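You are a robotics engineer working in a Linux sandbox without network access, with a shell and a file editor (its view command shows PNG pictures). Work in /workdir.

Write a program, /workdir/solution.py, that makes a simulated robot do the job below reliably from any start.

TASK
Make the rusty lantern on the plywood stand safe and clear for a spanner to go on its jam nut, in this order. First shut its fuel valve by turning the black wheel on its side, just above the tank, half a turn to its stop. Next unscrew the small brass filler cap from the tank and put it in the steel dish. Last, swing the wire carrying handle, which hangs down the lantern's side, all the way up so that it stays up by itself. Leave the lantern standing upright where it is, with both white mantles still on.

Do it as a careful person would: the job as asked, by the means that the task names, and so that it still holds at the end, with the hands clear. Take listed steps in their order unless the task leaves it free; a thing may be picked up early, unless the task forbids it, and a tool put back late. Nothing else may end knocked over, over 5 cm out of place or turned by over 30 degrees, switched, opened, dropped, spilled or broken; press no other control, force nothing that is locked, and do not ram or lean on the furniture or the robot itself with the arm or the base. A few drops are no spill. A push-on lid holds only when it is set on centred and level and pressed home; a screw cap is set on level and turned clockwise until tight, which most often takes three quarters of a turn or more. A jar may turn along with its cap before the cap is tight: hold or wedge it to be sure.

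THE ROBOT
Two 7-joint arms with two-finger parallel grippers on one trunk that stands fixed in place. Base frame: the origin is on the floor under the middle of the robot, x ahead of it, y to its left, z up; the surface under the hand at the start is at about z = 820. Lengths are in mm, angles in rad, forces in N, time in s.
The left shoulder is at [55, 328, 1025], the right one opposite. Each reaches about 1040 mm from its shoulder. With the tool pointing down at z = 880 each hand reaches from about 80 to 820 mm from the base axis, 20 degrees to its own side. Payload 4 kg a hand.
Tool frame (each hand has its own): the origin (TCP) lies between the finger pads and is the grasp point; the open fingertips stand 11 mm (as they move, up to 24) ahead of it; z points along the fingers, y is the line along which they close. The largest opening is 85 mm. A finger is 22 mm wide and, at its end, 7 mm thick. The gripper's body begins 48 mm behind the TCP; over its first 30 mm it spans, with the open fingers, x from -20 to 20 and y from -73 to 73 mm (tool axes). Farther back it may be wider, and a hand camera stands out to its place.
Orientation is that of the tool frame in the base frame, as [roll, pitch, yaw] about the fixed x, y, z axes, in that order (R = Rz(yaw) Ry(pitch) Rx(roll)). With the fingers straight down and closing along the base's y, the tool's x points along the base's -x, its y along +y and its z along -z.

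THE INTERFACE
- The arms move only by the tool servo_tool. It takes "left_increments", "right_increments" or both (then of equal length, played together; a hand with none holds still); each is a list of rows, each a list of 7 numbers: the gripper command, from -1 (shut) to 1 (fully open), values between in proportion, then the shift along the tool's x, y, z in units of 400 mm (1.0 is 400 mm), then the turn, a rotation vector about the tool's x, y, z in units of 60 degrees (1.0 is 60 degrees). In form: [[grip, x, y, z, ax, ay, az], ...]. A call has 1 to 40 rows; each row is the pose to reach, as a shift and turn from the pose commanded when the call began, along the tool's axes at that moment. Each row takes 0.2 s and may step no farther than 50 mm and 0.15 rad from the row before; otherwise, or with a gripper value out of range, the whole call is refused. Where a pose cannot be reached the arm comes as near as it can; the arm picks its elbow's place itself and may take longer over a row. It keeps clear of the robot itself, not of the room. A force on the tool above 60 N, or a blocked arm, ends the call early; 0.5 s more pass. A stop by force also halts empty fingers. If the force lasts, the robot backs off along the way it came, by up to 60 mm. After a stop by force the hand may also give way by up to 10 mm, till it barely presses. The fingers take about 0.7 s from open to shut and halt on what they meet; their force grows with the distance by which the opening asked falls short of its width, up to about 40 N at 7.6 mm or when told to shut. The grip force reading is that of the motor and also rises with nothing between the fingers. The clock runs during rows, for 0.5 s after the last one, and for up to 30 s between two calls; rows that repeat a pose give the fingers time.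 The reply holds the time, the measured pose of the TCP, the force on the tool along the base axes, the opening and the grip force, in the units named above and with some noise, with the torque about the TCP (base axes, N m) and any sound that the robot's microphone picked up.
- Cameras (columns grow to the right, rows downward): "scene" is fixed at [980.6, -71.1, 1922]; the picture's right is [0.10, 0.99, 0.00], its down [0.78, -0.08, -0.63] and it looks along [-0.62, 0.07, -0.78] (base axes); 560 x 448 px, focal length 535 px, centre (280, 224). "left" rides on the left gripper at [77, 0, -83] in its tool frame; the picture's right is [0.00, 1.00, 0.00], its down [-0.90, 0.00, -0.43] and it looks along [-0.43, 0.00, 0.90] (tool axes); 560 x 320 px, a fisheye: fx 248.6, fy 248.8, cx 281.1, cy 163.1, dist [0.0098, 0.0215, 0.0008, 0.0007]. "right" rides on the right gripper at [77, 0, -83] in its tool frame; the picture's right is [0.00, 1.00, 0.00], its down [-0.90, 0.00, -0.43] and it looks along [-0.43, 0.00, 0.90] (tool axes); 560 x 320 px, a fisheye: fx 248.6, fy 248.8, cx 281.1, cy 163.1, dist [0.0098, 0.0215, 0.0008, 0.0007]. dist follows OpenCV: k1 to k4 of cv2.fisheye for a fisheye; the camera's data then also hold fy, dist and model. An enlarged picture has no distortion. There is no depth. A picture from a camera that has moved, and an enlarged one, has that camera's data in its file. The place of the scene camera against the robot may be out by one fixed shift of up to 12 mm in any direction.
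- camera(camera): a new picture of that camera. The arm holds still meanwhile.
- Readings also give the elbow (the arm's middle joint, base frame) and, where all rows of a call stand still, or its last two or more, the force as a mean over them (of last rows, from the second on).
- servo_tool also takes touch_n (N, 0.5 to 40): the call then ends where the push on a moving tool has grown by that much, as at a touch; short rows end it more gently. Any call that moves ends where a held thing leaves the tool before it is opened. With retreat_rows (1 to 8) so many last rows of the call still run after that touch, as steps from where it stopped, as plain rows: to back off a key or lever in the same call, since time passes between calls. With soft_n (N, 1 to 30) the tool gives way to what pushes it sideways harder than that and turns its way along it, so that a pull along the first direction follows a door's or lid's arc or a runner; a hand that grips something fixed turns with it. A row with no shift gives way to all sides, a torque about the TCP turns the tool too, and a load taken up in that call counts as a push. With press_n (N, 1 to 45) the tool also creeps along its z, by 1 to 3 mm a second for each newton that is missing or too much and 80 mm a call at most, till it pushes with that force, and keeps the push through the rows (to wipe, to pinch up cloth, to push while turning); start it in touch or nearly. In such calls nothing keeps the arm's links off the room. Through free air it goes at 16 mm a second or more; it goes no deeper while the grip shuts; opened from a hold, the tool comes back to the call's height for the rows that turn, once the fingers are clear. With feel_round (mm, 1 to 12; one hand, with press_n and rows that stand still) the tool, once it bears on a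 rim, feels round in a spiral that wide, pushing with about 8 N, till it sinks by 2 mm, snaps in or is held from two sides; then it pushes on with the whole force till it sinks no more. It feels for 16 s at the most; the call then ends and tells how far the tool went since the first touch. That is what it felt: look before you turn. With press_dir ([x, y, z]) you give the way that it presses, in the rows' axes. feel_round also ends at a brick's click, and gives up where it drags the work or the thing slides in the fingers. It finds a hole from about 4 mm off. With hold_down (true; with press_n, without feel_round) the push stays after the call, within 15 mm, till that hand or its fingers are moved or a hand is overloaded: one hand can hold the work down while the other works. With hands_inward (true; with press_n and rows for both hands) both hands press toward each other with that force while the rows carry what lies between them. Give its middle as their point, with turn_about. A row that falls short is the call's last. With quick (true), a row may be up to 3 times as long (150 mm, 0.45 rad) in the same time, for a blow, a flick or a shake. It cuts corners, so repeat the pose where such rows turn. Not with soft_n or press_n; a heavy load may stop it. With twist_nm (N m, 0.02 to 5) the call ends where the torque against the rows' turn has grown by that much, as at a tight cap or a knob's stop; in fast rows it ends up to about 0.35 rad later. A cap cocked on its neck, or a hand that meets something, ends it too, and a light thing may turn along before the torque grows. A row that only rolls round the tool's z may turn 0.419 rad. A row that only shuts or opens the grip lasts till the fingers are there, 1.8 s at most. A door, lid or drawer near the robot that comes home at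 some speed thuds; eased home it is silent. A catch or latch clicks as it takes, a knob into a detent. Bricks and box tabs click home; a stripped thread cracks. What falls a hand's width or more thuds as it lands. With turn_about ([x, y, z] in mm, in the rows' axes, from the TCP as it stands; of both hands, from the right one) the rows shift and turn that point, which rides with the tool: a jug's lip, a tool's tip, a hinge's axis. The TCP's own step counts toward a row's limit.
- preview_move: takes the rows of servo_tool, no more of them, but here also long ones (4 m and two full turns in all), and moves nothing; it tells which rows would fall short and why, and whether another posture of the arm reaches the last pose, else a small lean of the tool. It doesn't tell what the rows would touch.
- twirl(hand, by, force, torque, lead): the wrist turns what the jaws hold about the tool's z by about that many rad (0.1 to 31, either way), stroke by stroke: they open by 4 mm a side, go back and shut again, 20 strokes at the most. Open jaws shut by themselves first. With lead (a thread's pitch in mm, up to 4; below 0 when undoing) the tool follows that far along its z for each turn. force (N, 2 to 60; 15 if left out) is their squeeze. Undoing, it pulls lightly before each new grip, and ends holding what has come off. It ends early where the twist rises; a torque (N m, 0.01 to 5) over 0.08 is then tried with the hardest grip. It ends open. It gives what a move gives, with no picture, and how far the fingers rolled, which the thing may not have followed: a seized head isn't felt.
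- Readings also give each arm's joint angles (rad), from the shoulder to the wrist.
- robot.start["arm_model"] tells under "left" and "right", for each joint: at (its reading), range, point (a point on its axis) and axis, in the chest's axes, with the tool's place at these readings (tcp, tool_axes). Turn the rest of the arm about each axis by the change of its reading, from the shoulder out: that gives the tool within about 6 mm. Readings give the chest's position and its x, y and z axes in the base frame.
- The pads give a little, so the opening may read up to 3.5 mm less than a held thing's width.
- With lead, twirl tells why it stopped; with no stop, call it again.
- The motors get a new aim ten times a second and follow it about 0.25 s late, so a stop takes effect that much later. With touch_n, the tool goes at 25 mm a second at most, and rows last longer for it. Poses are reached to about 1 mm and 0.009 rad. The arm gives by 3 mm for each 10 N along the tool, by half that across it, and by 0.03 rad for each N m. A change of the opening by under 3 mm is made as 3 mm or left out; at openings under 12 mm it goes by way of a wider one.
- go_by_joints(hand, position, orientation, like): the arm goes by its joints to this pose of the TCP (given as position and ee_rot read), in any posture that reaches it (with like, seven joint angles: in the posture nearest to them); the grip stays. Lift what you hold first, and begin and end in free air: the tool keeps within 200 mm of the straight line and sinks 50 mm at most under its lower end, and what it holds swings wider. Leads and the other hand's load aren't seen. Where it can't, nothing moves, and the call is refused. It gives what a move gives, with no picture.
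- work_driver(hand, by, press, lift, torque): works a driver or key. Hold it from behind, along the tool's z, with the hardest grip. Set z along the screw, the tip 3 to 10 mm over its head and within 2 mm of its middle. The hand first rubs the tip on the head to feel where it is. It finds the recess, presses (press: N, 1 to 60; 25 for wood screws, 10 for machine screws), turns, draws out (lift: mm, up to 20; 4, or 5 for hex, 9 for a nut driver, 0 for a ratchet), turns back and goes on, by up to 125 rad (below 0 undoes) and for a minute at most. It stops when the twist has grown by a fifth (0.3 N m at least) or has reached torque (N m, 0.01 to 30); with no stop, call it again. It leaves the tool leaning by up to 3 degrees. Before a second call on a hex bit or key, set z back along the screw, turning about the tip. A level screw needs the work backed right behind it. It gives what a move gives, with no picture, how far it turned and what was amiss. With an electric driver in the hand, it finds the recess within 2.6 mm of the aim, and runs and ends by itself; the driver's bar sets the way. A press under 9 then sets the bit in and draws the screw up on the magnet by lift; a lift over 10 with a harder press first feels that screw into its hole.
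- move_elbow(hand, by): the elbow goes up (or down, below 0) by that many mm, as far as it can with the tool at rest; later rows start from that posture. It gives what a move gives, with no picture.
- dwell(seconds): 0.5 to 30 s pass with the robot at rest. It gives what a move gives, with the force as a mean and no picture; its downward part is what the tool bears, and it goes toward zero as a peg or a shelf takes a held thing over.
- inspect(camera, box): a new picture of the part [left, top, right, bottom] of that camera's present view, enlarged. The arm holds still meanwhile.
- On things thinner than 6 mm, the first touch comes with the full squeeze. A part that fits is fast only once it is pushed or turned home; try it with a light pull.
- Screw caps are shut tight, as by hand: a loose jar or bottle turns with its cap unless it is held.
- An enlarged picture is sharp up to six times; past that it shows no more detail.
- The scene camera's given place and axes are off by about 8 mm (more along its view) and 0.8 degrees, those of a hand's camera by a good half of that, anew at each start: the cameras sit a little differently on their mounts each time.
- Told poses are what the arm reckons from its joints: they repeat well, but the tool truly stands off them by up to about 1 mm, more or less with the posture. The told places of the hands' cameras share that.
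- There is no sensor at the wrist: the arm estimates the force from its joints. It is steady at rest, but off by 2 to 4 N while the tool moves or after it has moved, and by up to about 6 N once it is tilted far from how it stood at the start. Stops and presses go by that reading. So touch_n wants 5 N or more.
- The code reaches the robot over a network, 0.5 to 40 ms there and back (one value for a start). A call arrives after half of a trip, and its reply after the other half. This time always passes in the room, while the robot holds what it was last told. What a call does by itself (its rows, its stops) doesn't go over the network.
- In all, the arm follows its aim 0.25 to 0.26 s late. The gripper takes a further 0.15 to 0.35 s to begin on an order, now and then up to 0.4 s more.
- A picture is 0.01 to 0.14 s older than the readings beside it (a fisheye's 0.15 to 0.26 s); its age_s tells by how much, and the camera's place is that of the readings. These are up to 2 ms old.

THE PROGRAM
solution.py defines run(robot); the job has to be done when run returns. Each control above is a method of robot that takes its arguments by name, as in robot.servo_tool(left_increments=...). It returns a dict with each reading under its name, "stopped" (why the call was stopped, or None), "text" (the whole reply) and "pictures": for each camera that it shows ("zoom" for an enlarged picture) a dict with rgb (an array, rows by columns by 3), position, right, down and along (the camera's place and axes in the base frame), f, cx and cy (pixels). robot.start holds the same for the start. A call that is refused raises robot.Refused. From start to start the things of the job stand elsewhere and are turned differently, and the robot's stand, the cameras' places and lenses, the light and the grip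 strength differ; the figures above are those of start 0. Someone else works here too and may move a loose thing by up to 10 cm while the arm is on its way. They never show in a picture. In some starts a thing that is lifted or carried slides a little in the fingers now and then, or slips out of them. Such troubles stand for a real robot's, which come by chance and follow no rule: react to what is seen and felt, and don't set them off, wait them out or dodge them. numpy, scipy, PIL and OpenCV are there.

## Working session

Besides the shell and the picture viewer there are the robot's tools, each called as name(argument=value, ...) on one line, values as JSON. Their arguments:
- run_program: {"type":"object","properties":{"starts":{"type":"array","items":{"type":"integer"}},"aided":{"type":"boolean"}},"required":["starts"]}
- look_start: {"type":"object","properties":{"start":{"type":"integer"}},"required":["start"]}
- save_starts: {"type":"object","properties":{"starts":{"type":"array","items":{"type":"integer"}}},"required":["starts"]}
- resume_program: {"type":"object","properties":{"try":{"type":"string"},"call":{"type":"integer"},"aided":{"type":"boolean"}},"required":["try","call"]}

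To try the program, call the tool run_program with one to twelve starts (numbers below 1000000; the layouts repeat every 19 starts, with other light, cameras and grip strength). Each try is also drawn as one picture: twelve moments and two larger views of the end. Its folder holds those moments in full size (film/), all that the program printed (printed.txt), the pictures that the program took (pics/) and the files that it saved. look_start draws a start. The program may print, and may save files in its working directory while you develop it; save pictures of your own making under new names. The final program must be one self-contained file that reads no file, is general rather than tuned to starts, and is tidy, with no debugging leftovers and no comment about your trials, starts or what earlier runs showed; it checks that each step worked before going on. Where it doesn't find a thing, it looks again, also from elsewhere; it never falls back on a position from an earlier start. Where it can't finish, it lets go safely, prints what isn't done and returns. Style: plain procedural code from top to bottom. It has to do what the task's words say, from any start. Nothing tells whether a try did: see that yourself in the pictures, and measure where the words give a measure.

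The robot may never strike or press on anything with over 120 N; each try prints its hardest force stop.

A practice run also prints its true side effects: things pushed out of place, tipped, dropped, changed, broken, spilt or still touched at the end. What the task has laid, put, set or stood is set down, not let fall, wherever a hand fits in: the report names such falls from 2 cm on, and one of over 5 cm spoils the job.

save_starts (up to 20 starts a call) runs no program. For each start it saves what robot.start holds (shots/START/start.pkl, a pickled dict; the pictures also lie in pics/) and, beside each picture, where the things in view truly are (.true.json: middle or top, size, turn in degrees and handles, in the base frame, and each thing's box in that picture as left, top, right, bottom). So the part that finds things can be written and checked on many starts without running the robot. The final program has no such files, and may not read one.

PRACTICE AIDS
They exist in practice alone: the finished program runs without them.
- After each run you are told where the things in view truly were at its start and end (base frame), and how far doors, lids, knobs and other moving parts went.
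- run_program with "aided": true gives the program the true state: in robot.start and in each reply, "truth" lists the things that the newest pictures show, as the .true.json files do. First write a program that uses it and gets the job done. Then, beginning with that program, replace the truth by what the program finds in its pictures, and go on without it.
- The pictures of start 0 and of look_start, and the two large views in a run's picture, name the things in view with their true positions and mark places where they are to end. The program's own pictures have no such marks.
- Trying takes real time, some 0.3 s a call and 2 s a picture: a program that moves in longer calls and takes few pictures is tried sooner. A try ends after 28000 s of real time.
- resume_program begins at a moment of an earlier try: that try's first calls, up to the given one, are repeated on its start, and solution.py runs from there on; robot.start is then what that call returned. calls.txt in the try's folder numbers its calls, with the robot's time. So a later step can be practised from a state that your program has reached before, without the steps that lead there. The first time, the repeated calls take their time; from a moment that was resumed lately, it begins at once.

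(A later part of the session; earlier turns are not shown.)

run_program(starts=[2018,3006,3007,3008,3009,3010,3011,3012,3013,3014,3015])

```text
start 2018: the program ran to its end; ended at 322 s after 168 calls; force stops 0; side effects: none; picture: runs/034_start2018/film.png
truly, at the start (base frame, mm): fuel valve wheel middle [604.0, 74.0, 989.0], turned to 180.0 degrees (shut 0.0, open 180.0); pressure lantern middle [590.0, 150.0, 1052.0], turned -90.0 degrees; parts dish top [374.0, -312.0, 834.0], turned -5.0 degrees; lantern bail middle [620.0, 108.0, 1003.0], turned to -0.0 degrees (shut 0.0, open 160.0); lantern mantle middle [601.0, 174.0, 1089.0], turned -90.0 degrees; filler cap middle [513.0, 147.0, 968.0], turned -90.0 degrees; looped generator tube middle [580.0, 146.0, 1069.0], turned -90.0 degrees; steel parts dish middle [374.0, -312.0, 841.0], turned -5.0 degrees; right mantle holder middle [601.0, 129.0, 1112.0], turned to -0.0 degrees (shut 0.0, open 8.0); lantern mantle middle [601.0, 131.0, 1088.0], turned -90.0 degrees; generator jam nut middle [592.0, 144.0, 1023.0], turned to 0.0 degrees (shut 0.0, open 1440.0); pump plunger middle [480.0, -250.0, 830.0], slid to 0.0 (shut 0.0, open 90.0); lighter trigger middle [524.0, -259.0, 829.0], slid to -0.0 (shut 0.0, open 9.0); brass hand pump middle [480.0, -180.0, 830.0], turned 90.0 degrees; long gas lighter middle [536.0, -283.0, 829.0], turned -90.0 degrees; hard foam pad middle [630.0, 372.0, 840.0], turned -90.0 degrees
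truly, at the end (base frame, mm): fuel valve wheel middle [604.0, 76.0, 989.0], turned to 0.0 degrees (shut 0.0, open 180.0); pressure lantern middle [590.0, 152.0, 1052.0], turned -90.0 degrees; parts dish top [374.0, -312.0, 834.0], turned -5.0 degrees; lantern bail middle [598.0, 152.0, 1251.0], turned to 159.3 degrees (shut 0.0, open 160.0); right mantle holder middle [601.0, 132.0, 1112.0], turned to 0.0 degrees (shut 0.0, open 8.0); left mantle holder middle [601.0, 175.0, 1112.0], turned to 0.0 degrees (shut 0.0, open 8.0); lantern mantle middle [601.0, 133.0, 1088.0], turned -90.0 degrees; looped generator tube middle [580.0, 148.0, 1069.0], turned -90.0 degrees; lantern mantle middle [601.0, 176.0, 1089.0], turned -90.0 degrees; three-eighths spanner middle [542.0, 620.0, 823.0], turned -6.0 degrees
truly, parts that move: fuel valve wheel turns from 0 (shut) to 180 (open) degrees: 180 at the start, -0 to 180 on the way, 0 at the end; lantern bail turns from 0 (shut) to 160 (open) degrees: -0 at the start, -0 to 159.3 on the way, 159.3 at the end; right mantle holder turns from 0 (shut) to 8 (open) degrees: -0 at the start, -0 to -0 on the way, 0 at the end; generator jam nut turns from 0 (shut) to 1440 (open) degrees: 0 at the start, 0 to 0 on the way, 0 at the end; pump plunger slides from 0 (shut) to 90 (open) mm: 0 at the start, 0 to 0 on the way, 0 at the end; lighter trigger slides from 0 (shut) to 9 (open) mm: -0 at the start, -0 to -0 on the way, -0 at the end; left mantle holder turns from 0 (shut) to 8 (open) degrees: 0 at the start, 0 to 0 on the way, 0 at the end; cable tie tail turns from 0 (shut) to -80 (open) degrees: -0 at the start, -0 to -0 on the way, -0 at the end
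The valve is shut, the cap lies in the dish and the handle stands up.

start 3006: the program ran to its end; ended at 320 s after 170 calls; force stops 0; side effects: none; picture: runs/034_start3006/film.png
truly, at the start (base frame, mm): fuel valve wheel middle [604.0, 74.0, 989.0], turned to 180.0 degrees (shut 0.0, open 180.0); pressure lantern middle [590.0, 150.0, 1052.0], turned -90.0 degrees; parts dish top [374.0, -312.0, 834.0], turned -5.0 degrees; lantern bail middle [620.0, 108.0, 1003.0], turned to -0.0 degrees (shut 0.0, open 160.0); lantern mantle middle [601.0, 174.0, 1089.0], turned -90.0 degrees; filler cap middle [513.0, 147.0, 968.0], turned -90.0 degrees; looped generator tube middle [580.0, 146.0, 1069.0], turned -90.0 degrees; steel parts dish middle [374.0, -312.0, 841.0], turned -5.0 degrees; right mantle holder middle [601.0, 129.0, 1112.0], turned to -0.0 degrees (shut 0.0, open 8.0); lantern mantle middle [601.0, 131.0, 1088.0], turned -90.0 degrees; generator jam nut middle [592.0, 144.0, 1023.0], turned to 0.0 degrees (shut 0.0, open 1440.0); pump plunger middle [480.0, -250.0, 830.0], slid to 0.0 (shut 0.0, open 90.0); lighter trigger middle [524.0, -259.0, 829.0], slid to -0.0 (shut 0.0, open 9.0); brass hand pump middle [480.0, -180.0, 830.0], turned 90.0 degrees; long gas lighter middle [536.0, -283.0, 829.0], turned -90.0 degrees; hard foam pad middle [630.0, 372.0, 840.0], turned -90.0 degrees
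truly, at the end (base frame, mm): fuel valve wheel middle [602.0, 75.0, 989.0], turned to 0.0 degrees (shut 0.0, open 180.0); pressure lantern middle [588.0, 151.0, 1052.0], turned -90.0 degrees; parts dish top [374.0, -312.0, 834.0], turned -5.0 degrees; lantern bail middle [596.0, 152.0, 1251.0], turned to 159.5 degrees (shut 0.0, open 160.0); right mantle holder middle [599.0, 131.0, 1112.0], turned to 0.0 degrees (shut 0.0, open 8.0); left mantle holder middle [599.0, 174.0, 1112.0], turned to 0.0 degrees (shut 0.0, open 8.0); lantern mantle middle [599.0, 132.0, 1088.0], turned -90.0 degrees; looped generator tube middle [578.0, 147.0, 1069.0], turned -90.0 degrees; lantern mantle middle [599.0, 175.0, 1089.0], turned -90.0 degrees; three-eighths spanner middle [542.0, 620.0, 823.0], turned -6.0 degrees
truly, parts that move: fuel valve wheel turns from 0 (shut) to 180 (open) degrees: 180 at the start, -0 to 180 on the way, 0 at the end; lantern bail turns from 0 (shut) to 160 (open) degrees: -0 at the start, -0 to 159.5 on the way, 159.5 at the end; right mantle holder turns from 0 (shut) to 8 (open) degrees: -0 at the start, -0 to -0 on the way, 0 at the end; generator jam nut turns from 0 (shut) to 1440 (open) degrees: 0 at the start, 0 to 0 on the way, 0 at the end; pump plunger slides from 0 (shut) to 90 (open) mm: 0 at the start, 0 to 0 on the way, 0 at the end; lighter trigger slides from 0 (shut) to 9 (open) mm: -0 at the start, -0 to -0 on the way, -0 at the end; left mantle holder turns from 0 (shut) to 8 (open) degrees: 0 at the start, 0 to 0 on the way, 0 at the end; cable tie tail turns from 0 (shut) to -80 (open) degrees: -0 at the start, -0 to -0 on the way, -0 at the end
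The valve is shut, the cap lies in the dish and the handle stands up.

start 3007: the program ran to its end; ended at 323 s after 174 calls; force stops 0; side effects: none; picture: runs/034_start3007/film.png
truly, at the start (base frame, mm): fuel valve wheel middle [704.0, 74.0, 989.0], turned to 180.0 degrees (shut 0.0, open 180.0); pressure lantern middle [690.0, 150.0, 1052.0], turned -90.0 degrees; parts dish top [348.0, -373.0, 834.0], turned 94.0 degrees; lantern bail middle [720.0, 108.0, 1003.0], turned to -0.0 degrees (shut 0.0, open 160.0); steel parts dish middle [348.0, -373.0, 841.0], turned 94.0 degrees; filler cap middle [613.0, 147.0, 968.0], turned -90.0 degrees; left mantle holder middle [701.0, 172.0, 1112.0], turned to 0.0 degrees (shut 0.0, open 8.0); lantern mantle middle [701.0, 174.0, 1089.0], turned -90.0 degrees; looped generator tube middle [680.0, 146.0, 1069.0], turned -90.0 degrees; pump plunger middle [580.0, -250.0, 830.0], slid to 0.0 (shut 0.0, open 90.0); right mantle holder middle [701.0, 129.0, 1112.0], turned to -0.0 degrees (shut 0.0, open 8.0); lantern mantle middle [701.0, 131.0, 1088.0], turned -90.0 degrees; brass hand pump middle [580.0, -180.0, 830.0], turned 90.0 degrees; lighter trigger middle [624.0, -259.0, 829.0], slid to -0.0 (shut 0.0, open 9.0); wire brush middle [500.0, -570.0, 840.0], turned -82.0 degrees; long gas lighter middle [636.0, -283.0, 829.0], turned -90.0 degrees
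truly, at the end (base frame, mm): fuel valve wheel middle [707.0, 76.0, 989.0], turned to 0.0 degrees (shut 0.0, open 180.0); pressure lantern middle [692.0, 152.0, 1052.0], turned -90.0 degrees; parts dish top [348.0, -373.0, 834.0], turned 94.0 degrees; lantern bail middle [700.0, 153.0, 1251.0], turned to 159.5 degrees (shut 0.0, open 160.0); right mantle holder middle [703.0, 132.0, 1112.0], turned to 0.0 degrees (shut 0.0, open 8.0); left mantle holder middle [703.0, 175.0, 1112.0], turned to 0.0 degrees (shut 0.0, open 8.0); lantern mantle middle [703.0, 133.0, 1088.0], turned -90.0 degrees; looped generator tube middle [682.0, 148.0, 1069.0], turned -90.0 degrees; lantern mantle middle [703.0, 176.0, 1089.0], turned -90.0 degrees
truly, parts that move: fuel valve wheel turns from 0 (shut) to 180 (open) degrees: 180 at the start, -0 to 180 on the way, 0 at the end; lantern bail turns from 0 (shut) to 160 (open) degrees: -0 at the start, -0 to 159.5 on the way, 159.5 at the end; left mantle holder turns from 0 (shut) to 8 (open) degrees: 0 at the start, 0 to 0 on the way, 0 at the end; pump plunger slides from 0 (shut) to 90 (open) mm: 0 at the start, 0 to 0 on the way, 0 at the end; right mantle holder turns from 0 (shut) to 8 (open) degrees: -0 at the start, -0 to -0 on the way, 0 at the end; lighter trigger slides from 0 (shut) to 9 (open) mm: -0 at the start, -0 to -0 on the way, -0 at the end; generator jam nut turns from 0 (shut) to 1440 (open) degrees: 0 at the start, 0 to 0 on the way, -0 at the end; cable tie tail turns from 0 (shut) to -80 (open) degrees: -0 at the start, -0 to -0 on the way, -0 at the end
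The valve is shut, the cap lies in the dish and the handle stands up.

start 3008: the program ran to its end; ended at 327 s after 170 calls; force stops 0; side effects: none; picture: runs/034_start3008/film.png
truly, at the start (base frame, mm): fuel valve wheel middle [604.0, 124.0, 989.0], turned to 180.0 degrees (shut 0.0, open 180.0); pressure lantern middle [590.0, 200.0, 1052.0], turned -90.0 degrees; parts dish top [243.0, -79.0, 834.0], turned 46.0 degrees; lantern bail middle [620.0, 158.0, 1003.0], turned to -0.0 degrees (shut 0.0, open 160.0); filler cap middle [513.0, 197.0, 968.0], turned -90.0 degrees; lantern mantle middle [601.0, 224.0, 1089.0], turned -90.0 degrees; looped generator tube middle [580.0, 196.0, 1069.0], turned -90.0 degrees; lantern mantle middle [601.0, 181.0, 1088.0], turned -90.0 degrees; generator jam nut middle [592.0, 194.0, 1023.0], turned to 0.0 degrees (shut 0.0, open 1440.0); pump plunger middle [480.0, -200.0, 830.0], slid to 0.0 (shut 0.0, open 90.0); lighter trigger middle [524.0, -209.0, 829.0], slid to -0.0 (shut 0.0, open 9.0); wire brush middle [400.0, -520.0, 840.0], turned -82.0 degrees; long gas lighter middle [536.0, -233.0, 829.0], turned -90.0 degrees; brass hand pump middle [480.0, -130.0, 830.0], turned 90.0 degrees; plywood work stand middle [600.0, 181.0, 852.0], turned -84.0 degrees; hard foam pad middle [630.0, 422.0, 840.0], turned -90.0 degrees
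truly, at the end (base frame, mm): fuel valve wheel middle [605.0, 125.0, 989.0], turned to 0.0 degrees (shut 0.0, open 180.0); pressure lantern middle [590.0, 202.0, 1052.0], turned -90.0 degrees; parts dish top [243.0, -79.0, 834.0], turned 46.0 degrees; lantern bail middle [597.0, 203.0, 1251.0], turned to 160.1 degrees (shut 0.0, open 160.0); right mantle holder middle [602.0, 181.0, 1112.0], turned to 0.0 degrees (shut 0.0, open 8.0); left mantle holder middle [601.0, 224.0, 1112.0], turned to 0.0 degrees (shut 0.0, open 8.0); lantern mantle middle [601.0, 182.0, 1088.0], turned -90.0 degrees; looped generator tube middle [580.0, 198.0, 1069.0], turned -90.0 degrees; lantern mantle middle [601.0, 226.0, 1089.0], turned -90.0 degrees; generator jam nut middle [592.0, 195.0, 1023.0], turned to 0.0 degrees (shut 0.0, open 1440.0)
truly, parts that move: fuel valve wheel turns from 0 (shut) to 180 (open) degrees: 180 at the start, -0 to 180 on the way, 0 at the end; lantern bail turns from 0 (shut) to 160 (open) degrees: -0 at the start, -0 to 160.1 on the way, 160.1 at the end; generator jam nut turns from 0 (shut) to 1440 (open) degrees: 0 at the start, 0 to 0 on the way, 0 at the end; pump plunger slides from 0 (shut) to 90 (open) mm: 0 at the start, 0 to 0 on the way, 0 at the end; lighter trigger slides from 0 (shut) to 9 (open) mm: -0 at the start, -0 to -0 on the way, -0 at the end; right mantle holder turns from 0 (shut) to 8 (open) degrees: -0 at the start, -0 to -0 on the way, 0 at the end; left mantle holder turns from 0 (shut) to 8 (open) degrees: 0 at the start, 0 to 0 on the way, 0 at the end; cable tie tail turns from 0 (shut) to -80 (open) degrees: -0 at the start, -0 to -0 on the way, -0 at the end
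The valve is shut, the cap lies in the dish and the handle stands up.

start 3009: the program ran to its end; ended at 327 s after 171 calls; force stops 0; side effects: none; picture: runs/034_start3009/film.png
truly, at the start (base frame, mm): fuel valve wheel middle [654.0, 74.0, 989.0], turned to 180.0 degrees (shut 0.0, open 180.0); pressure lantern middle [640.0, 150.0, 1052.0], turned -90.0 degrees; parts dish top [321.0, -47.0, 834.0], turned 90.0 degrees; lantern bail middle [670.0, 108.0, 1003.0], turned to -0.0 degrees (shut 0.0, open 160.0); filler cap middle [563.0, 147.0, 968.0], turned -90.0 degrees; lantern mantle middle [651.0, 174.0, 1089.0], turned -90.0 degrees; looped generator tube middle [630.0, 146.0, 1069.0], turned -90.0 degrees; right mantle holder middle [651.0, 129.0, 1112.0], turned to -0.0 degrees (shut 0.0, open 8.0); generator jam nut middle [642.0, 144.0, 1023.0], turned to 0.0 degrees (shut 0.0, open 1440.0); lantern mantle middle [651.0, 131.0, 1088.0], turned -90.0 degrees; pump plunger middle [530.0, -250.0, 830.0], slid to 0.0 (shut 0.0, open 90.0); lighter trigger middle [574.0, -259.0, 829.0], slid to -0.0 (shut 0.0, open 9.0); brass hand pump middle [530.0, -180.0, 830.0], turned 90.0 degrees; long gas lighter middle [586.0, -283.0, 829.0], turned -90.0 degrees; wire brush middle [450.0, -570.0, 840.0], turned -82.0 degrees; hard foam pad middle [680.0, 372.0, 840.0], turned -90.0 degrees
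truly, at the end (base frame, mm): fuel valve wheel middle [658.0, 75.0, 989.0], turned to 0.0 degrees (shut 0.0, open 180.0); pressure lantern middle [641.0, 150.0, 1052.0], turned -88.0 degrees; parts dish top [321.0, -47.0, 834.0], turned 90.0 degrees; lantern bail middle [649.0, 151.0, 1251.0], turned to 159.2 degrees (shut 0.0, open 160.0); right mantle holder middle [653.0, 130.0, 1112.0], turned to 0.0 degrees (shut 0.0, open 8.0); left mantle holder middle [652.0, 173.0, 1112.0], turned to 0.0 degrees (shut 0.0, open 8.0); lantern mantle middle [653.0, 131.0, 1088.0], turned -88.0 degrees; looped generator tube middle [631.0, 146.0, 1069.0], turned -88.0 degrees; lantern mantle middle [651.0, 175.0, 1089.0], turned -88.0 degrees
truly, parts that move: fuel valve wheel turns from 0 (shut) to 180 (open) degrees: 180 at the start, -0 to 180 on the way, 0 at the end; lantern bail turns from 0 (shut) to 160 (open) degrees: -0 at the start, -0 to 159.2 on the way, 159.2 at the end; right mantle holder turns from 0 (shut) to 8 (open) degrees: -0 at the start, -0 to -0 on the way, 0 at the end; generator jam nut turns from 0 (shut) to 1440 (open) degrees: 0 at the start, 0 to 0 on the way, 0 at the end; pump plunger slides from 0 (shut) to 90 (open) mm: 0 at the start, 0 to 0 on the way, 0 at the end; lighter trigger slides from 0 (shut) to 9 (open) mm: -0 at the start, -0 to -0 on the way, -0 at the end; left mantle holder turns from 0 (shut) to 8 (open) degrees: 0 at the start, 0 to 0 on the way, 0 at the end; cable tie tail turns from 0 (shut) to -80 (open) degrees: -0 at the start, -0 to -0 on the way, -0 at the end
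The valve is shut, the cap lies in the dish and the handle stands up.

start 3010: the program ran to its end; ended at 332 s after 171 calls; force stops 0; side effects: none; picture: runs/034_start3010/film.png
truly, at the start (base frame, mm): fuel valve wheel middle [654.0, 124.0, 989.0], turned to 180.0 degrees (shut 0.0, open 180.0); pressure lantern middle [640.0, 200.0, 1052.0], turned -90.0 degrees; parts dish top [357.0, -257.0, 834.0], turned -119.0 degrees; lantern bail middle [670.0, 158.0, 1003.0], turned to -0.0 degrees (shut 0.0, open 160.0); filler cap middle [563.0, 197.0, 968.0], turned -90.0 degrees; lantern mantle middle [651.0, 224.0, 1089.0], turned -90.0 degrees; looped generator tube middle [630.0, 196.0, 1069.0], turned -90.0 degrees; steel parts dish middle [357.0, -257.0, 841.0], turned -119.0 degrees; right mantle holder middle [651.0, 179.0, 1112.0], turned to -0.0 degrees (shut 0.0, open 8.0); lantern mantle middle [651.0, 181.0, 1088.0], turned -90.0 degrees; generator jam nut middle [642.0, 194.0, 1023.0], turned to 0.0 degrees (shut 0.0, open 1440.0); pump plunger middle [530.0, -200.0, 830.0], slid to 0.0 (shut 0.0, open 90.0); wire brush middle [450.0, -520.0, 840.0], turned -82.0 degrees; lighter trigger middle [574.0, -209.0, 829.0], slid to -0.0 (shut 0.0, open 9.0); brass hand pump middle [530.0, -130.0, 830.0], turned 90.0 degrees; long gas lighter middle [586.0, -233.0, 829.0], turned -90.0 degrees
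truly, at the end (base frame, mm): fuel valve wheel middle [657.0, 126.0, 989.0], turned to 0.0 degrees (shut 0.0, open 180.0); pressure lantern middle [640.0, 202.0, 1052.0], turned -88.0 degrees; parts dish top [357.0, -257.0, 834.0], turned -119.0 degrees; lantern bail middle [648.0, 201.0, 1251.0], turned to 158.9 degrees (shut 0.0, open 160.0); right mantle holder middle [652.0, 182.0, 1112.0], turned to 0.0 degrees (shut 0.0, open 8.0); left mantle holder middle [650.0, 225.0, 1112.0], turned to 0.0 degrees (shut 0.0, open 8.0); lantern mantle middle [651.0, 183.0, 1088.0], turned -88.0 degrees; looped generator tube middle [630.0, 197.0, 1069.0], turned -88.0 degrees; lantern mantle middle [650.0, 226.0, 1089.0], turned -88.0 degrees; generator jam nut middle [642.0, 195.0, 1023.0], turned to 0.0 degrees (shut 0.0, open 1440.0)
truly, parts that move: fuel valve wheel turns from 0 (shut) to 180 (open) degrees: 180 at the start, -0 to 180 on the way, 0 at the end; lantern bail turns from 0 (shut) to 160 (open) degrees: -0 at the start, -0 to 158.9 on the way, 158.9 at the end; right mantle holder turns from 0 (shut) to 8 (open) degrees: -0 at the start, -0 to -0 on the way, 0 at the end; generator jam nut turns from 0 (shut) to 1440 (open) degrees: 0 at the start, 0 to 0 on the way, 0 at the end; pump plunger slides from 0 (shut) to 90 (open) mm: 0 at the start, 0 to 0 on the way, 0 at the end; lighter trigger slides from 0 (shut) to 9 (open) mm: -0 at the start, -0 to -0 on the way, -0 at the end; left mantle holder turns from 0 (shut) to 8 (open) degrees: 0 at the start, 0 to 0 on the way, 0 at the end; cable tie tail turns from 0 (shut) to -80 (open) degrees: -0 at the start, -0 to -0 on the way, -0 at the end
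The valve is shut, the cap lies in the dish and the handle stands up.

start 3011: the program ran to its end; ended at 321 s after 171 calls; force stops 0; side effects: none; picture: runs/034_start3011/film.png
truly, at the start (base frame, mm): fuel valve wheel middle [654.0, 124.0, 989.0], turned to 180.0 degrees (shut 0.0, open 180.0); pressure lantern middle [640.0, 200.0, 1052.0], turned -90.0 degrees; parts dish top [323.0, -84.0, 834.0], turned -144.0 degrees; lantern bail middle [670.0, 158.0, 1003.0], turned to -0.0 degrees (shut 0.0, open 160.0); filler cap middle [563.0, 197.0, 968.0], turned -90.0 degrees; lantern mantle middle [651.0, 224.0, 1089.0], turned -90.0 degrees; looped generator tube middle [630.0, 196.0, 1069.0], turned -90.0 degrees; right mantle holder middle [651.0, 179.0, 1112.0], turned to -0.0 degrees (shut 0.0, open 8.0); lantern mantle middle [651.0, 181.0, 1088.0], turned -90.0 degrees; generator jam nut middle [642.0, 194.0, 1023.0], turned to 0.0 degrees (shut 0.0, open 1440.0); pump plunger middle [530.0, -200.0, 830.0], slid to 0.0 (shut 0.0, open 90.0); wire brush middle [450.0, -520.0, 840.0], turned -82.0 degrees; lighter trigger middle [574.0, -209.0, 829.0], slid to -0.0 (shut 0.0, open 9.0); steel parts dish middle [323.0, -84.0, 841.0], turned -144.0 degrees; brass hand pump middle [530.0, -130.0, 830.0], turned 90.0 degrees; long gas lighter middle [586.0, -233.0, 829.0], turned -90.0 degrees
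truly, at the end (base frame, mm): fuel valve wheel middle [657.0, 126.0, 989.0], turned to 0.0 degrees (shut 0.0, open 180.0); pressure lantern middle [642.0, 202.0, 1052.0], turned -89.0 degrees; parts dish top [323.0, -84.0, 834.0], turned -144.0 degrees; lantern bail middle [651.0, 201.0, 1251.0], turned to 159.0 degrees (shut 0.0, open 160.0); right mantle holder middle [654.0, 181.0, 1112.0], turned to 0.0 degrees (shut 0.0, open 8.0); left mantle holder middle [653.0, 224.0, 1112.0], turned to 0.0 degrees (shut 0.0, open 8.0); lantern mantle middle [653.0, 183.0, 1088.0], turned -89.0 degrees; looped generator tube middle [632.0, 198.0, 1069.0], turned -89.0 degrees; lantern mantle middle [653.0, 226.0, 1089.0], turned -89.0 degrees
truly, parts that move: fuel valve wheel turns from 0 (shut) to 180 (open) degrees: 180 at the start, -0 to 180 on the way, 0 at the end; lantern bail turns from 0 (shut) to 160 (open) degrees: -0 at the start, -0 to 159 on the way, 159 at the end; right mantle holder turns from 0 (shut) to 8 (open) degrees: -0 at the start, -0 to -0 on the way, 0 at the end; generator jam nut turns from 0 (shut) to 1440 (open) degrees: 0 at the start, 0 to 0 on the way, 0 at the end; pump plunger slides from 0 (shut) to 90 (open) mm: 0 at the start, 0 to 0 on the way, 0 at the end; lighter trigger slides from 0 (shut) to 9 (open) mm: -0 at the start, -0 to -0 on the way, -0 at the end; left mantle holder turns from 0 (shut) to 8 (open) degrees: 0 at the start, 0 to 0 on the way, 0 at the end; cable tie tail turns from 0 (shut) to -80 (open) degrees: -0 at the start, -0 to -0 on the way, -0 at the end
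The valve is shut, the cap lies in the dish and the handle stands up.

start 3012: the program ran to its end; ended at 326 s after 174 calls; force stops 0; side effects: none; picture: runs/034_start3012/film.png
truly, at the start (base frame, mm): fuel valve wheel middle [654.0, 74.0, 989.0], turned to 180.0 degrees (shut 0.0, open 180.0); pressure lantern middle [640.0, 150.0, 1052.0], turned -90.0 degrees; parts dish top [329.0, -245.0, 834.0], turned 68.0 degrees; lantern bail middle [670.0, 108.0, 1003.0], turned to -0.0 degrees (shut 0.0, open 160.0); filler cap middle [563.0, 147.0, 968.0], turned -90.0 degrees; steel parts dish middle [329.0, -245.0, 841.0], turned 68.0 degrees; lantern mantle middle [651.0, 174.0, 1089.0], turned -90.0 degrees; looped generator tube middle [630.0, 146.0, 1069.0], turned -90.0 degrees; right mantle holder middle [651.0, 129.0, 1112.0], turned to -0.0 degrees (shut 0.0, open 8.0); generator jam nut middle [642.0, 144.0, 1023.0], turned to 0.0 degrees (shut 0.0, open 1440.0); lantern mantle middle [651.0, 131.0, 1088.0], turned -90.0 degrees; pump plunger middle [530.0, -250.0, 830.0], slid to 0.0 (shut 0.0, open 90.0); lighter trigger middle [574.0, -259.0, 829.0], slid to -0.0 (shut 0.0, open 9.0); brass hand pump middle [530.0, -180.0, 830.0], turned 90.0 degrees; long gas lighter middle [586.0, -283.0, 829.0], turned -90.0 degrees; wire brush middle [450.0, -570.0, 840.0], turned -82.0 degrees
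truly, at the end (base frame, mm): fuel valve wheel middle [651.0, 75.0, 989.0], turned to 0.0 degrees (shut 0.0, open 180.0); pressure lantern middle [638.0, 151.0, 1052.0], turned -91.0 degrees; parts dish top [329.0, -245.0, 834.0], turned 68.0 degrees; lantern bail middle [646.0, 151.0, 1251.0], turned to 159.1 degrees (shut 0.0, open 160.0); right mantle holder middle [649.0, 131.0, 1112.0], turned to 0.0 degrees (shut 0.0, open 8.0); left mantle holder middle [649.0, 174.0, 1112.0], turned to 0.0 degrees (shut 0.0, open 8.0); lantern mantle middle [649.0, 132.0, 1088.0], turned -91.0 degrees; looped generator tube middle [628.0, 147.0, 1069.0], turned -91.0 degrees; lantern mantle middle [649.0, 175.0, 1089.0], turned -91.0 degrees
truly, parts that move: fuel valve wheel turns from 0 (shut) to 180 (open) degrees: 180 at the start, -0 to 180 on the way, 0 at the end; lantern bail turns from 0 (shut) to 160 (open) degrees: -0 at the start, -0 to 159.1 on the way, 159.1 at the end; right mantle holder turns from 0 (shut) to 8 (open) degrees: -0 at the start, -0 to -0 on the way, 0 at the end; generator jam nut turns from 0 (shut) to 1440 (open) degrees: 0 at the start, 0 to 0 on the way, 0 at the end; pump plunger slides from 0 (shut) to 90 (open) mm: 0 at the start, 0 to 0 on the way, 0 at the end; lighter trigger slides from 0 (shut) to 9 (open) mm: -0 at the start, -0 to -0 on the way, -0 at the end; left mantle holder turns from 0 (shut) to 8 (open) degrees: 0 at the start, 0 to 0 on the way, 0 at the end; cable tie tail turns from 0 (shut) to -80 (open) degrees: -0 at the start, -0 to -0 on the way, -0 at the end
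The valve is shut, the cap lies in the dish and the handle stands up.

start 3013: the program ran to its end; ended at 327 s after 169 calls; force stops 0; side effects: none; picture: runs/034_start3013/film.png
truly, at the start (base frame, mm): fuel valve wheel middle [704.0, 124.0, 989.0], turned to 180.0 degrees (shut 0.0, open 180.0); pressure lantern middle [690.0, 200.0, 1052.0], turned -90.0 degrees; parts dish top [424.0, -256.0, 834.0], turned -177.0 degrees; lantern bail middle [720.0, 158.0, 1003.0], turned to -0.0 degrees (shut 0.0, open 160.0); steel parts dish middle [424.0, -256.0, 841.0], turned -177.0 degrees; filler cap middle [613.0, 197.0, 968.0], turned -90.0 degrees; left mantle holder middle [701.0, 222.0, 1112.0], turned to 0.0 degrees (shut 0.0, open 8.0); looped generator tube middle [680.0, 196.0, 1069.0], turned -90.0 degrees; lantern mantle middle [701.0, 224.0, 1089.0], turned -90.0 degrees; right mantle holder middle [701.0, 179.0, 1112.0], turned to -0.0 degrees (shut 0.0, open 8.0); lantern mantle middle [701.0, 181.0, 1088.0], turned -90.0 degrees; generator jam nut middle [692.0, 194.0, 1023.0], turned to 0.0 degrees (shut 0.0, open 1440.0); wire brush middle [500.0, -520.0, 840.0], turned -82.0 degrees; pump plunger middle [580.0, -200.0, 830.0], slid to 0.0 (shut 0.0, open 90.0); lighter trigger middle [624.0, -209.0, 829.0], slid to -0.0 (shut 0.0, open 9.0); brass hand pump middle [580.0, -130.0, 830.0], turned 90.0 degrees
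truly, at the end (base frame, mm): fuel valve wheel middle [708.0, 130.0, 989.0], turned to 0.0 degrees (shut 0.0, open 180.0); pressure lantern middle [690.0, 205.0, 1052.0], turned -87.0 degrees; parts dish top [424.0, -256.0, 834.0], turned -177.0 degrees; lantern bail middle [698.0, 206.0, 1251.0], turned to 159.4 degrees (shut 0.0, open 160.0); right mantle holder middle [702.0, 186.0, 1112.0], turned to 0.0 degrees (shut 0.0, open 8.0); left mantle holder middle [700.0, 228.0, 1112.0], turned to 0.0 degrees (shut 0.0, open 8.0); lantern mantle middle [702.0, 187.0, 1088.0], turned -87.0 degrees; looped generator tube middle [680.0, 201.0, 1069.0], turned -87.0 degrees; lantern mantle middle [700.0, 230.0, 1089.0], turned -87.0 degrees
truly, parts that move: fuel valve wheel turns from 0 (shut) to 180 (open) degrees: 180 at the start, -0 to 180 on the way, 0 at the end; lantern bail turns from 0 (shut) to 160 (open) degrees: -0 at the start, -0 to 159.4 on the way, 159.4 at the end; left mantle holder turns from 0 (shut) to 8 (open) degrees: 0 at the start, 0 to 0 on the way, 0 at the end; right mantle holder turns from 0 (shut) to 8 (open) degrees: -0 at the start, -0 to -0 on the way, 0 at the end; generator jam nut turns from 0 (shut) to 1440 (open) degrees: 0 at the start, 0 to 0 on the way, 0 at the end; pump plunger slides from 0 (shut) to 90 (open) mm: 0 at the start, 0 to 0 on the way, 0 at the end; lighter trigger slides from 0 (shut) to 9 (open) mm: -0 at the start, -0 to -0 on the way, -0 at the end; cable tie tail turns from 0 (shut) to -80 (open) degrees: -0 at the start, -0 to -0 on the way, -0 at the end
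The valve is shut, the cap lies in the dish and the handle stands up.

start 3014: the program ran to its end; ended at 324 s after 172 calls; force stops 0; side effects: none; picture: runs/034_start3014/film.png
truly, at the start (base frame, mm): fuel valve wheel middle [654.0, 74.0, 989.0], turned to 180.0 degrees (shut 0.0, open 180.0); pressure lantern middle [640.0, 150.0, 1052.0], turned -90.0 degrees; parts dish top [374.0, -196.0, 834.0], turned 120.0 degrees; lantern bail middle [670.0, 108.0, 1003.0], turned to -0.0 degrees (shut 0.0, open 160.0); filler cap middle [563.0, 147.0, 968.0], turned -90.0 degrees; lantern mantle middle [651.0, 174.0, 1089.0], turned -90.0 degrees; steel parts dish middle [374.0, -196.0, 841.0], turned 120.0 degrees; looped generator tube middle [630.0, 146.0, 1069.0], turned -90.0 degrees; right mantle holder middle [651.0, 129.0, 1112.0], turned to -0.0 degrees (shut 0.0, open 8.0); generator jam nut middle [642.0, 144.0, 1023.0], turned to 0.0 degrees (shut 0.0, open 1440.0); lantern mantle middle [651.0, 131.0, 1088.0], turned -90.0 degrees; pump plunger middle [530.0, -250.0, 830.0], slid to 0.0 (shut 0.0, open 90.0); lighter trigger middle [574.0, -259.0, 829.0], slid to -0.0 (shut 0.0, open 9.0); brass hand pump middle [530.0, -180.0, 830.0], turned 90.0 degrees; long gas lighter middle [586.0, -283.0, 829.0], turned -90.0 degrees; wire brush middle [450.0, -570.0, 840.0], turned -82.0 degrees
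truly, at the end (base frame, mm): fuel valve wheel middle [656.0, 78.0, 989.0], turned to 0.0 degrees (shut 0.0, open 180.0); pressure lantern middle [643.0, 154.0, 1052.0], turned -90.0 degrees; parts dish top [374.0, -196.0, 834.0], turned 120.0 degrees; lantern bail middle [651.0, 154.0, 1251.0], turned to 159.4 degrees (shut 0.0, open 160.0); right mantle holder middle [654.0, 133.0, 1112.0], turned to 0.0 degrees (shut 0.0, open 8.0); left mantle holder middle [654.0, 176.0, 1112.0], turned to 0.0 degrees (shut 0.0, open 8.0); lantern mantle middle [653.0, 135.0, 1088.0], turned -90.0 degrees; looped generator tube middle [633.0, 150.0, 1069.0], turned -90.0 degrees; lantern mantle middle [654.0, 178.0, 1089.0], turned -90.0 degrees
truly, parts that move: fuel valve wheel turns from 0 (shut) to 180 (open) degrees: 180 at the start, -0 to 180 on the way, 0 at the end; lantern bail turns from 0 (shut) to 160 (open) degrees: -0 at the start, -0 to 159.4 on the way, 159.4 at the end; right mantle holder turns from 0 (shut) to 8 (open) degrees: -0 at the start, -0 to -0 on the way, 0 at the end; generator jam nut turns from 0 (shut) to 1440 (open) degrees: 0 at the start, 0 to 0 on the way, 0 at the end; pump plunger slides from 0 (shut) to 90 (open) mm: 0 at the start, 0 to 0 on the way, 0 at the end; lighter trigger slides from 0 (shut) to 9 (open) mm: -0 at the start, -0 to -0 on the way, -0 at the end; left mantle holder turns from 0 (shut) to 8 (open) degrees: 0 at the start, 0 to 0 on the way, 0 at the end; cable tie tail turns from 0 (shut) to -80 (open) degrees: -0 at the start, -0 to -0 on the way, -0 at the end
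The valve is shut, the cap lies in the dish and the handle stands up.

start 3015: the program ran to its end; ended at 329 s after 171 calls; force stops 0; side effects: none; picture: runs/034_start3015/film.png
truly, at the start (base frame, mm): fuel valve wheel middle [704.0, 124.0, 989.0], turned to 180.0 degrees (shut 0.0, open 180.0); pressure lantern middle [690.0, 200.0, 1052.0], turned -90.0 degrees; parts dish top [376.0, -143.0, 834.0], turned 93.0 degrees; lantern bail middle [720.0, 158.0, 1003.0], turned to -0.0 degrees (shut 0.0, open 160.0); filler cap middle [613.0, 197.0, 968.0], turned -90.0 degrees; looped generator tube middle [680.0, 196.0, 1069.0], turned -90.0 degrees; lantern mantle middle [701.0, 224.0, 1089.0], turned -90.0 degrees; steel parts dish middle [376.0, -143.0, 841.0], turned 93.0 degrees; right mantle holder middle [701.0, 179.0, 1112.0], turned to -0.0 degrees (shut 0.0, open 8.0); lantern mantle middle [701.0, 181.0, 1088.0], turned -90.0 degrees; generator jam nut middle [692.0, 194.0, 1023.0], turned to 0.0 degrees (shut 0.0, open 1440.0); wire brush middle [500.0, -520.0, 840.0], turned -82.0 degrees; pump plunger middle [580.0, -200.0, 830.0], slid to 0.0 (shut 0.0, open 90.0); lighter trigger middle [624.0, -209.0, 829.0], slid to -0.0 (shut 0.0, open 9.0); brass hand pump middle [580.0, -130.0, 830.0], turned 90.0 degrees; long gas lighter middle [636.0, -233.0, 829.0], turned -90.0 degrees
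truly, at the end (base frame, mm): fuel valve wheel middle [706.0, 126.0, 989.0], turned to 0.0 degrees (shut 0.0, open 180.0); pressure lantern middle [689.0, 201.0, 1052.0], turned -88.0 degrees; parts dish top [376.0, -143.0, 834.0], turned 93.0 degrees; lantern bail middle [697.0, 202.0, 1251.0], turned to 159.5 degrees (shut 0.0, open 160.0); right mantle holder middle [701.0, 181.0, 1112.0], turned to 0.0 degrees (shut 0.0, open 8.0); left mantle holder middle [700.0, 224.0, 1112.0], turned to 0.0 degrees (shut 0.0, open 8.0); lantern mantle middle [701.0, 182.0, 1088.0], turned -88.0 degrees; looped generator tube middle [680.0, 197.0, 1069.0], turned -88.0 degrees; lantern mantle middle [700.0, 226.0, 1089.0], turned -88.0 degrees
truly, parts that move: fuel valve wheel turns from 0 (shut) to 180 (open) degrees: 180 at the start, -0 to 180 on the way, 0 at the end; lantern bail turns from 0 (shut) to 160 (open) degrees: -0 at the start, -0 to 159.5 on the way, 159.5 at the end; right mantle holder turns from 0 (shut) to 8 (open) degrees: -0 at the start, -0 to -0 on the way, 0 at the end; generator jam nut turns from 0 (shut) to 1440 (open) degrees: 0 at the start, 0 to 0 on the way, 0 at the end; pump plunger slides from 0 (shut) to 90 (open) mm: 0 at the start, 0 to 0 on the way, 0 at the end; lighter trigger slides from 0 (shut) to 9 (open) mm: -0 at the start, -0 to -0 on the way, -0 at the end; left mantle holder turns from 0 (shut) to 8 (open) degrees: 0 at the start, 0 to 0 on the way, 0 at the end; cable tie tail turns from 0 (shut) to -80 (open) degrees: -0 at the start, -0 to -0 on the way, -0 at the end
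The valve is shut, the cap lies in the dish and the handle stands up.
```

```bash
cd /workdir; python3 - <<'EOF'
from PIL import Image, ImageDraw
import glob
W=Image.new('RGB',(6*250,2*232))
for k,s in enumerate([2018]+list(range(3006,3016))):
    f=sorted(glob.glob(f'runs/034_start{s}/film/*.png'))[-1]
    im=Image.open(f).convert('RGB'); w,h=im.size
    im=im.crop((int(w*.16),int(h*.28),int(w*.16)+int(h*.72)+int(w*.12),h)).resize((250,214))
    W.paste(im,(k%6*250,k//6*232)); ImageDraw.Draw(W).text((k%6*250+4,k//6*232+217),str(s),fill='yellow')
W.save('/tmp/e.png')
EOF
cmp solution.py runs/034_start3015/solution.py && echo same; grep -nE "open\(|truth|dbg|pickle|json" solution.py
```

```text
same
```

View /tmp/e.png

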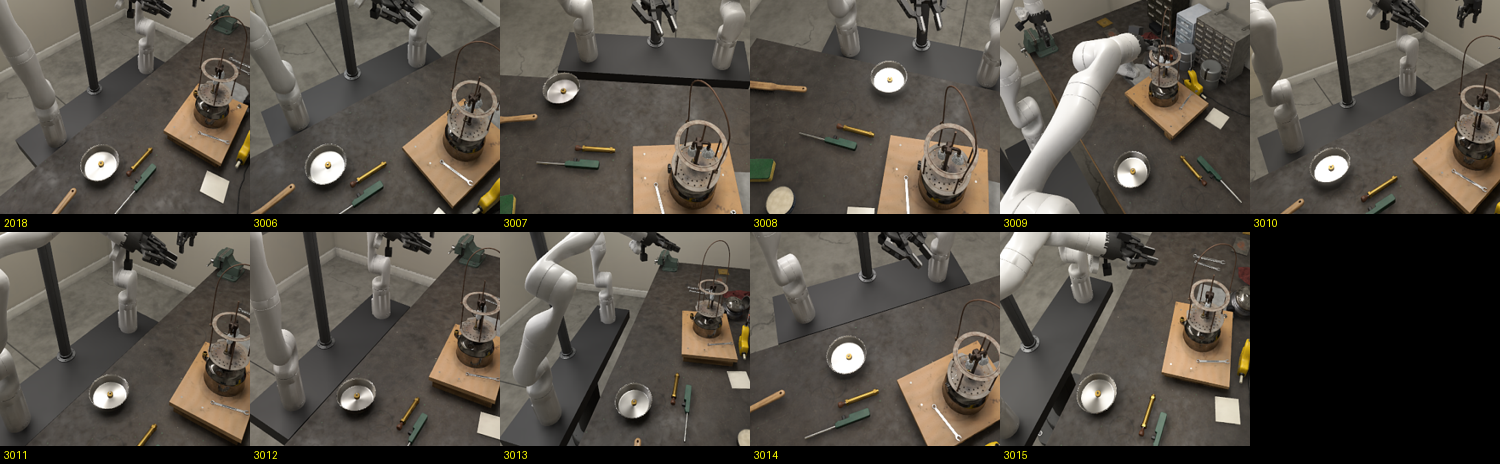

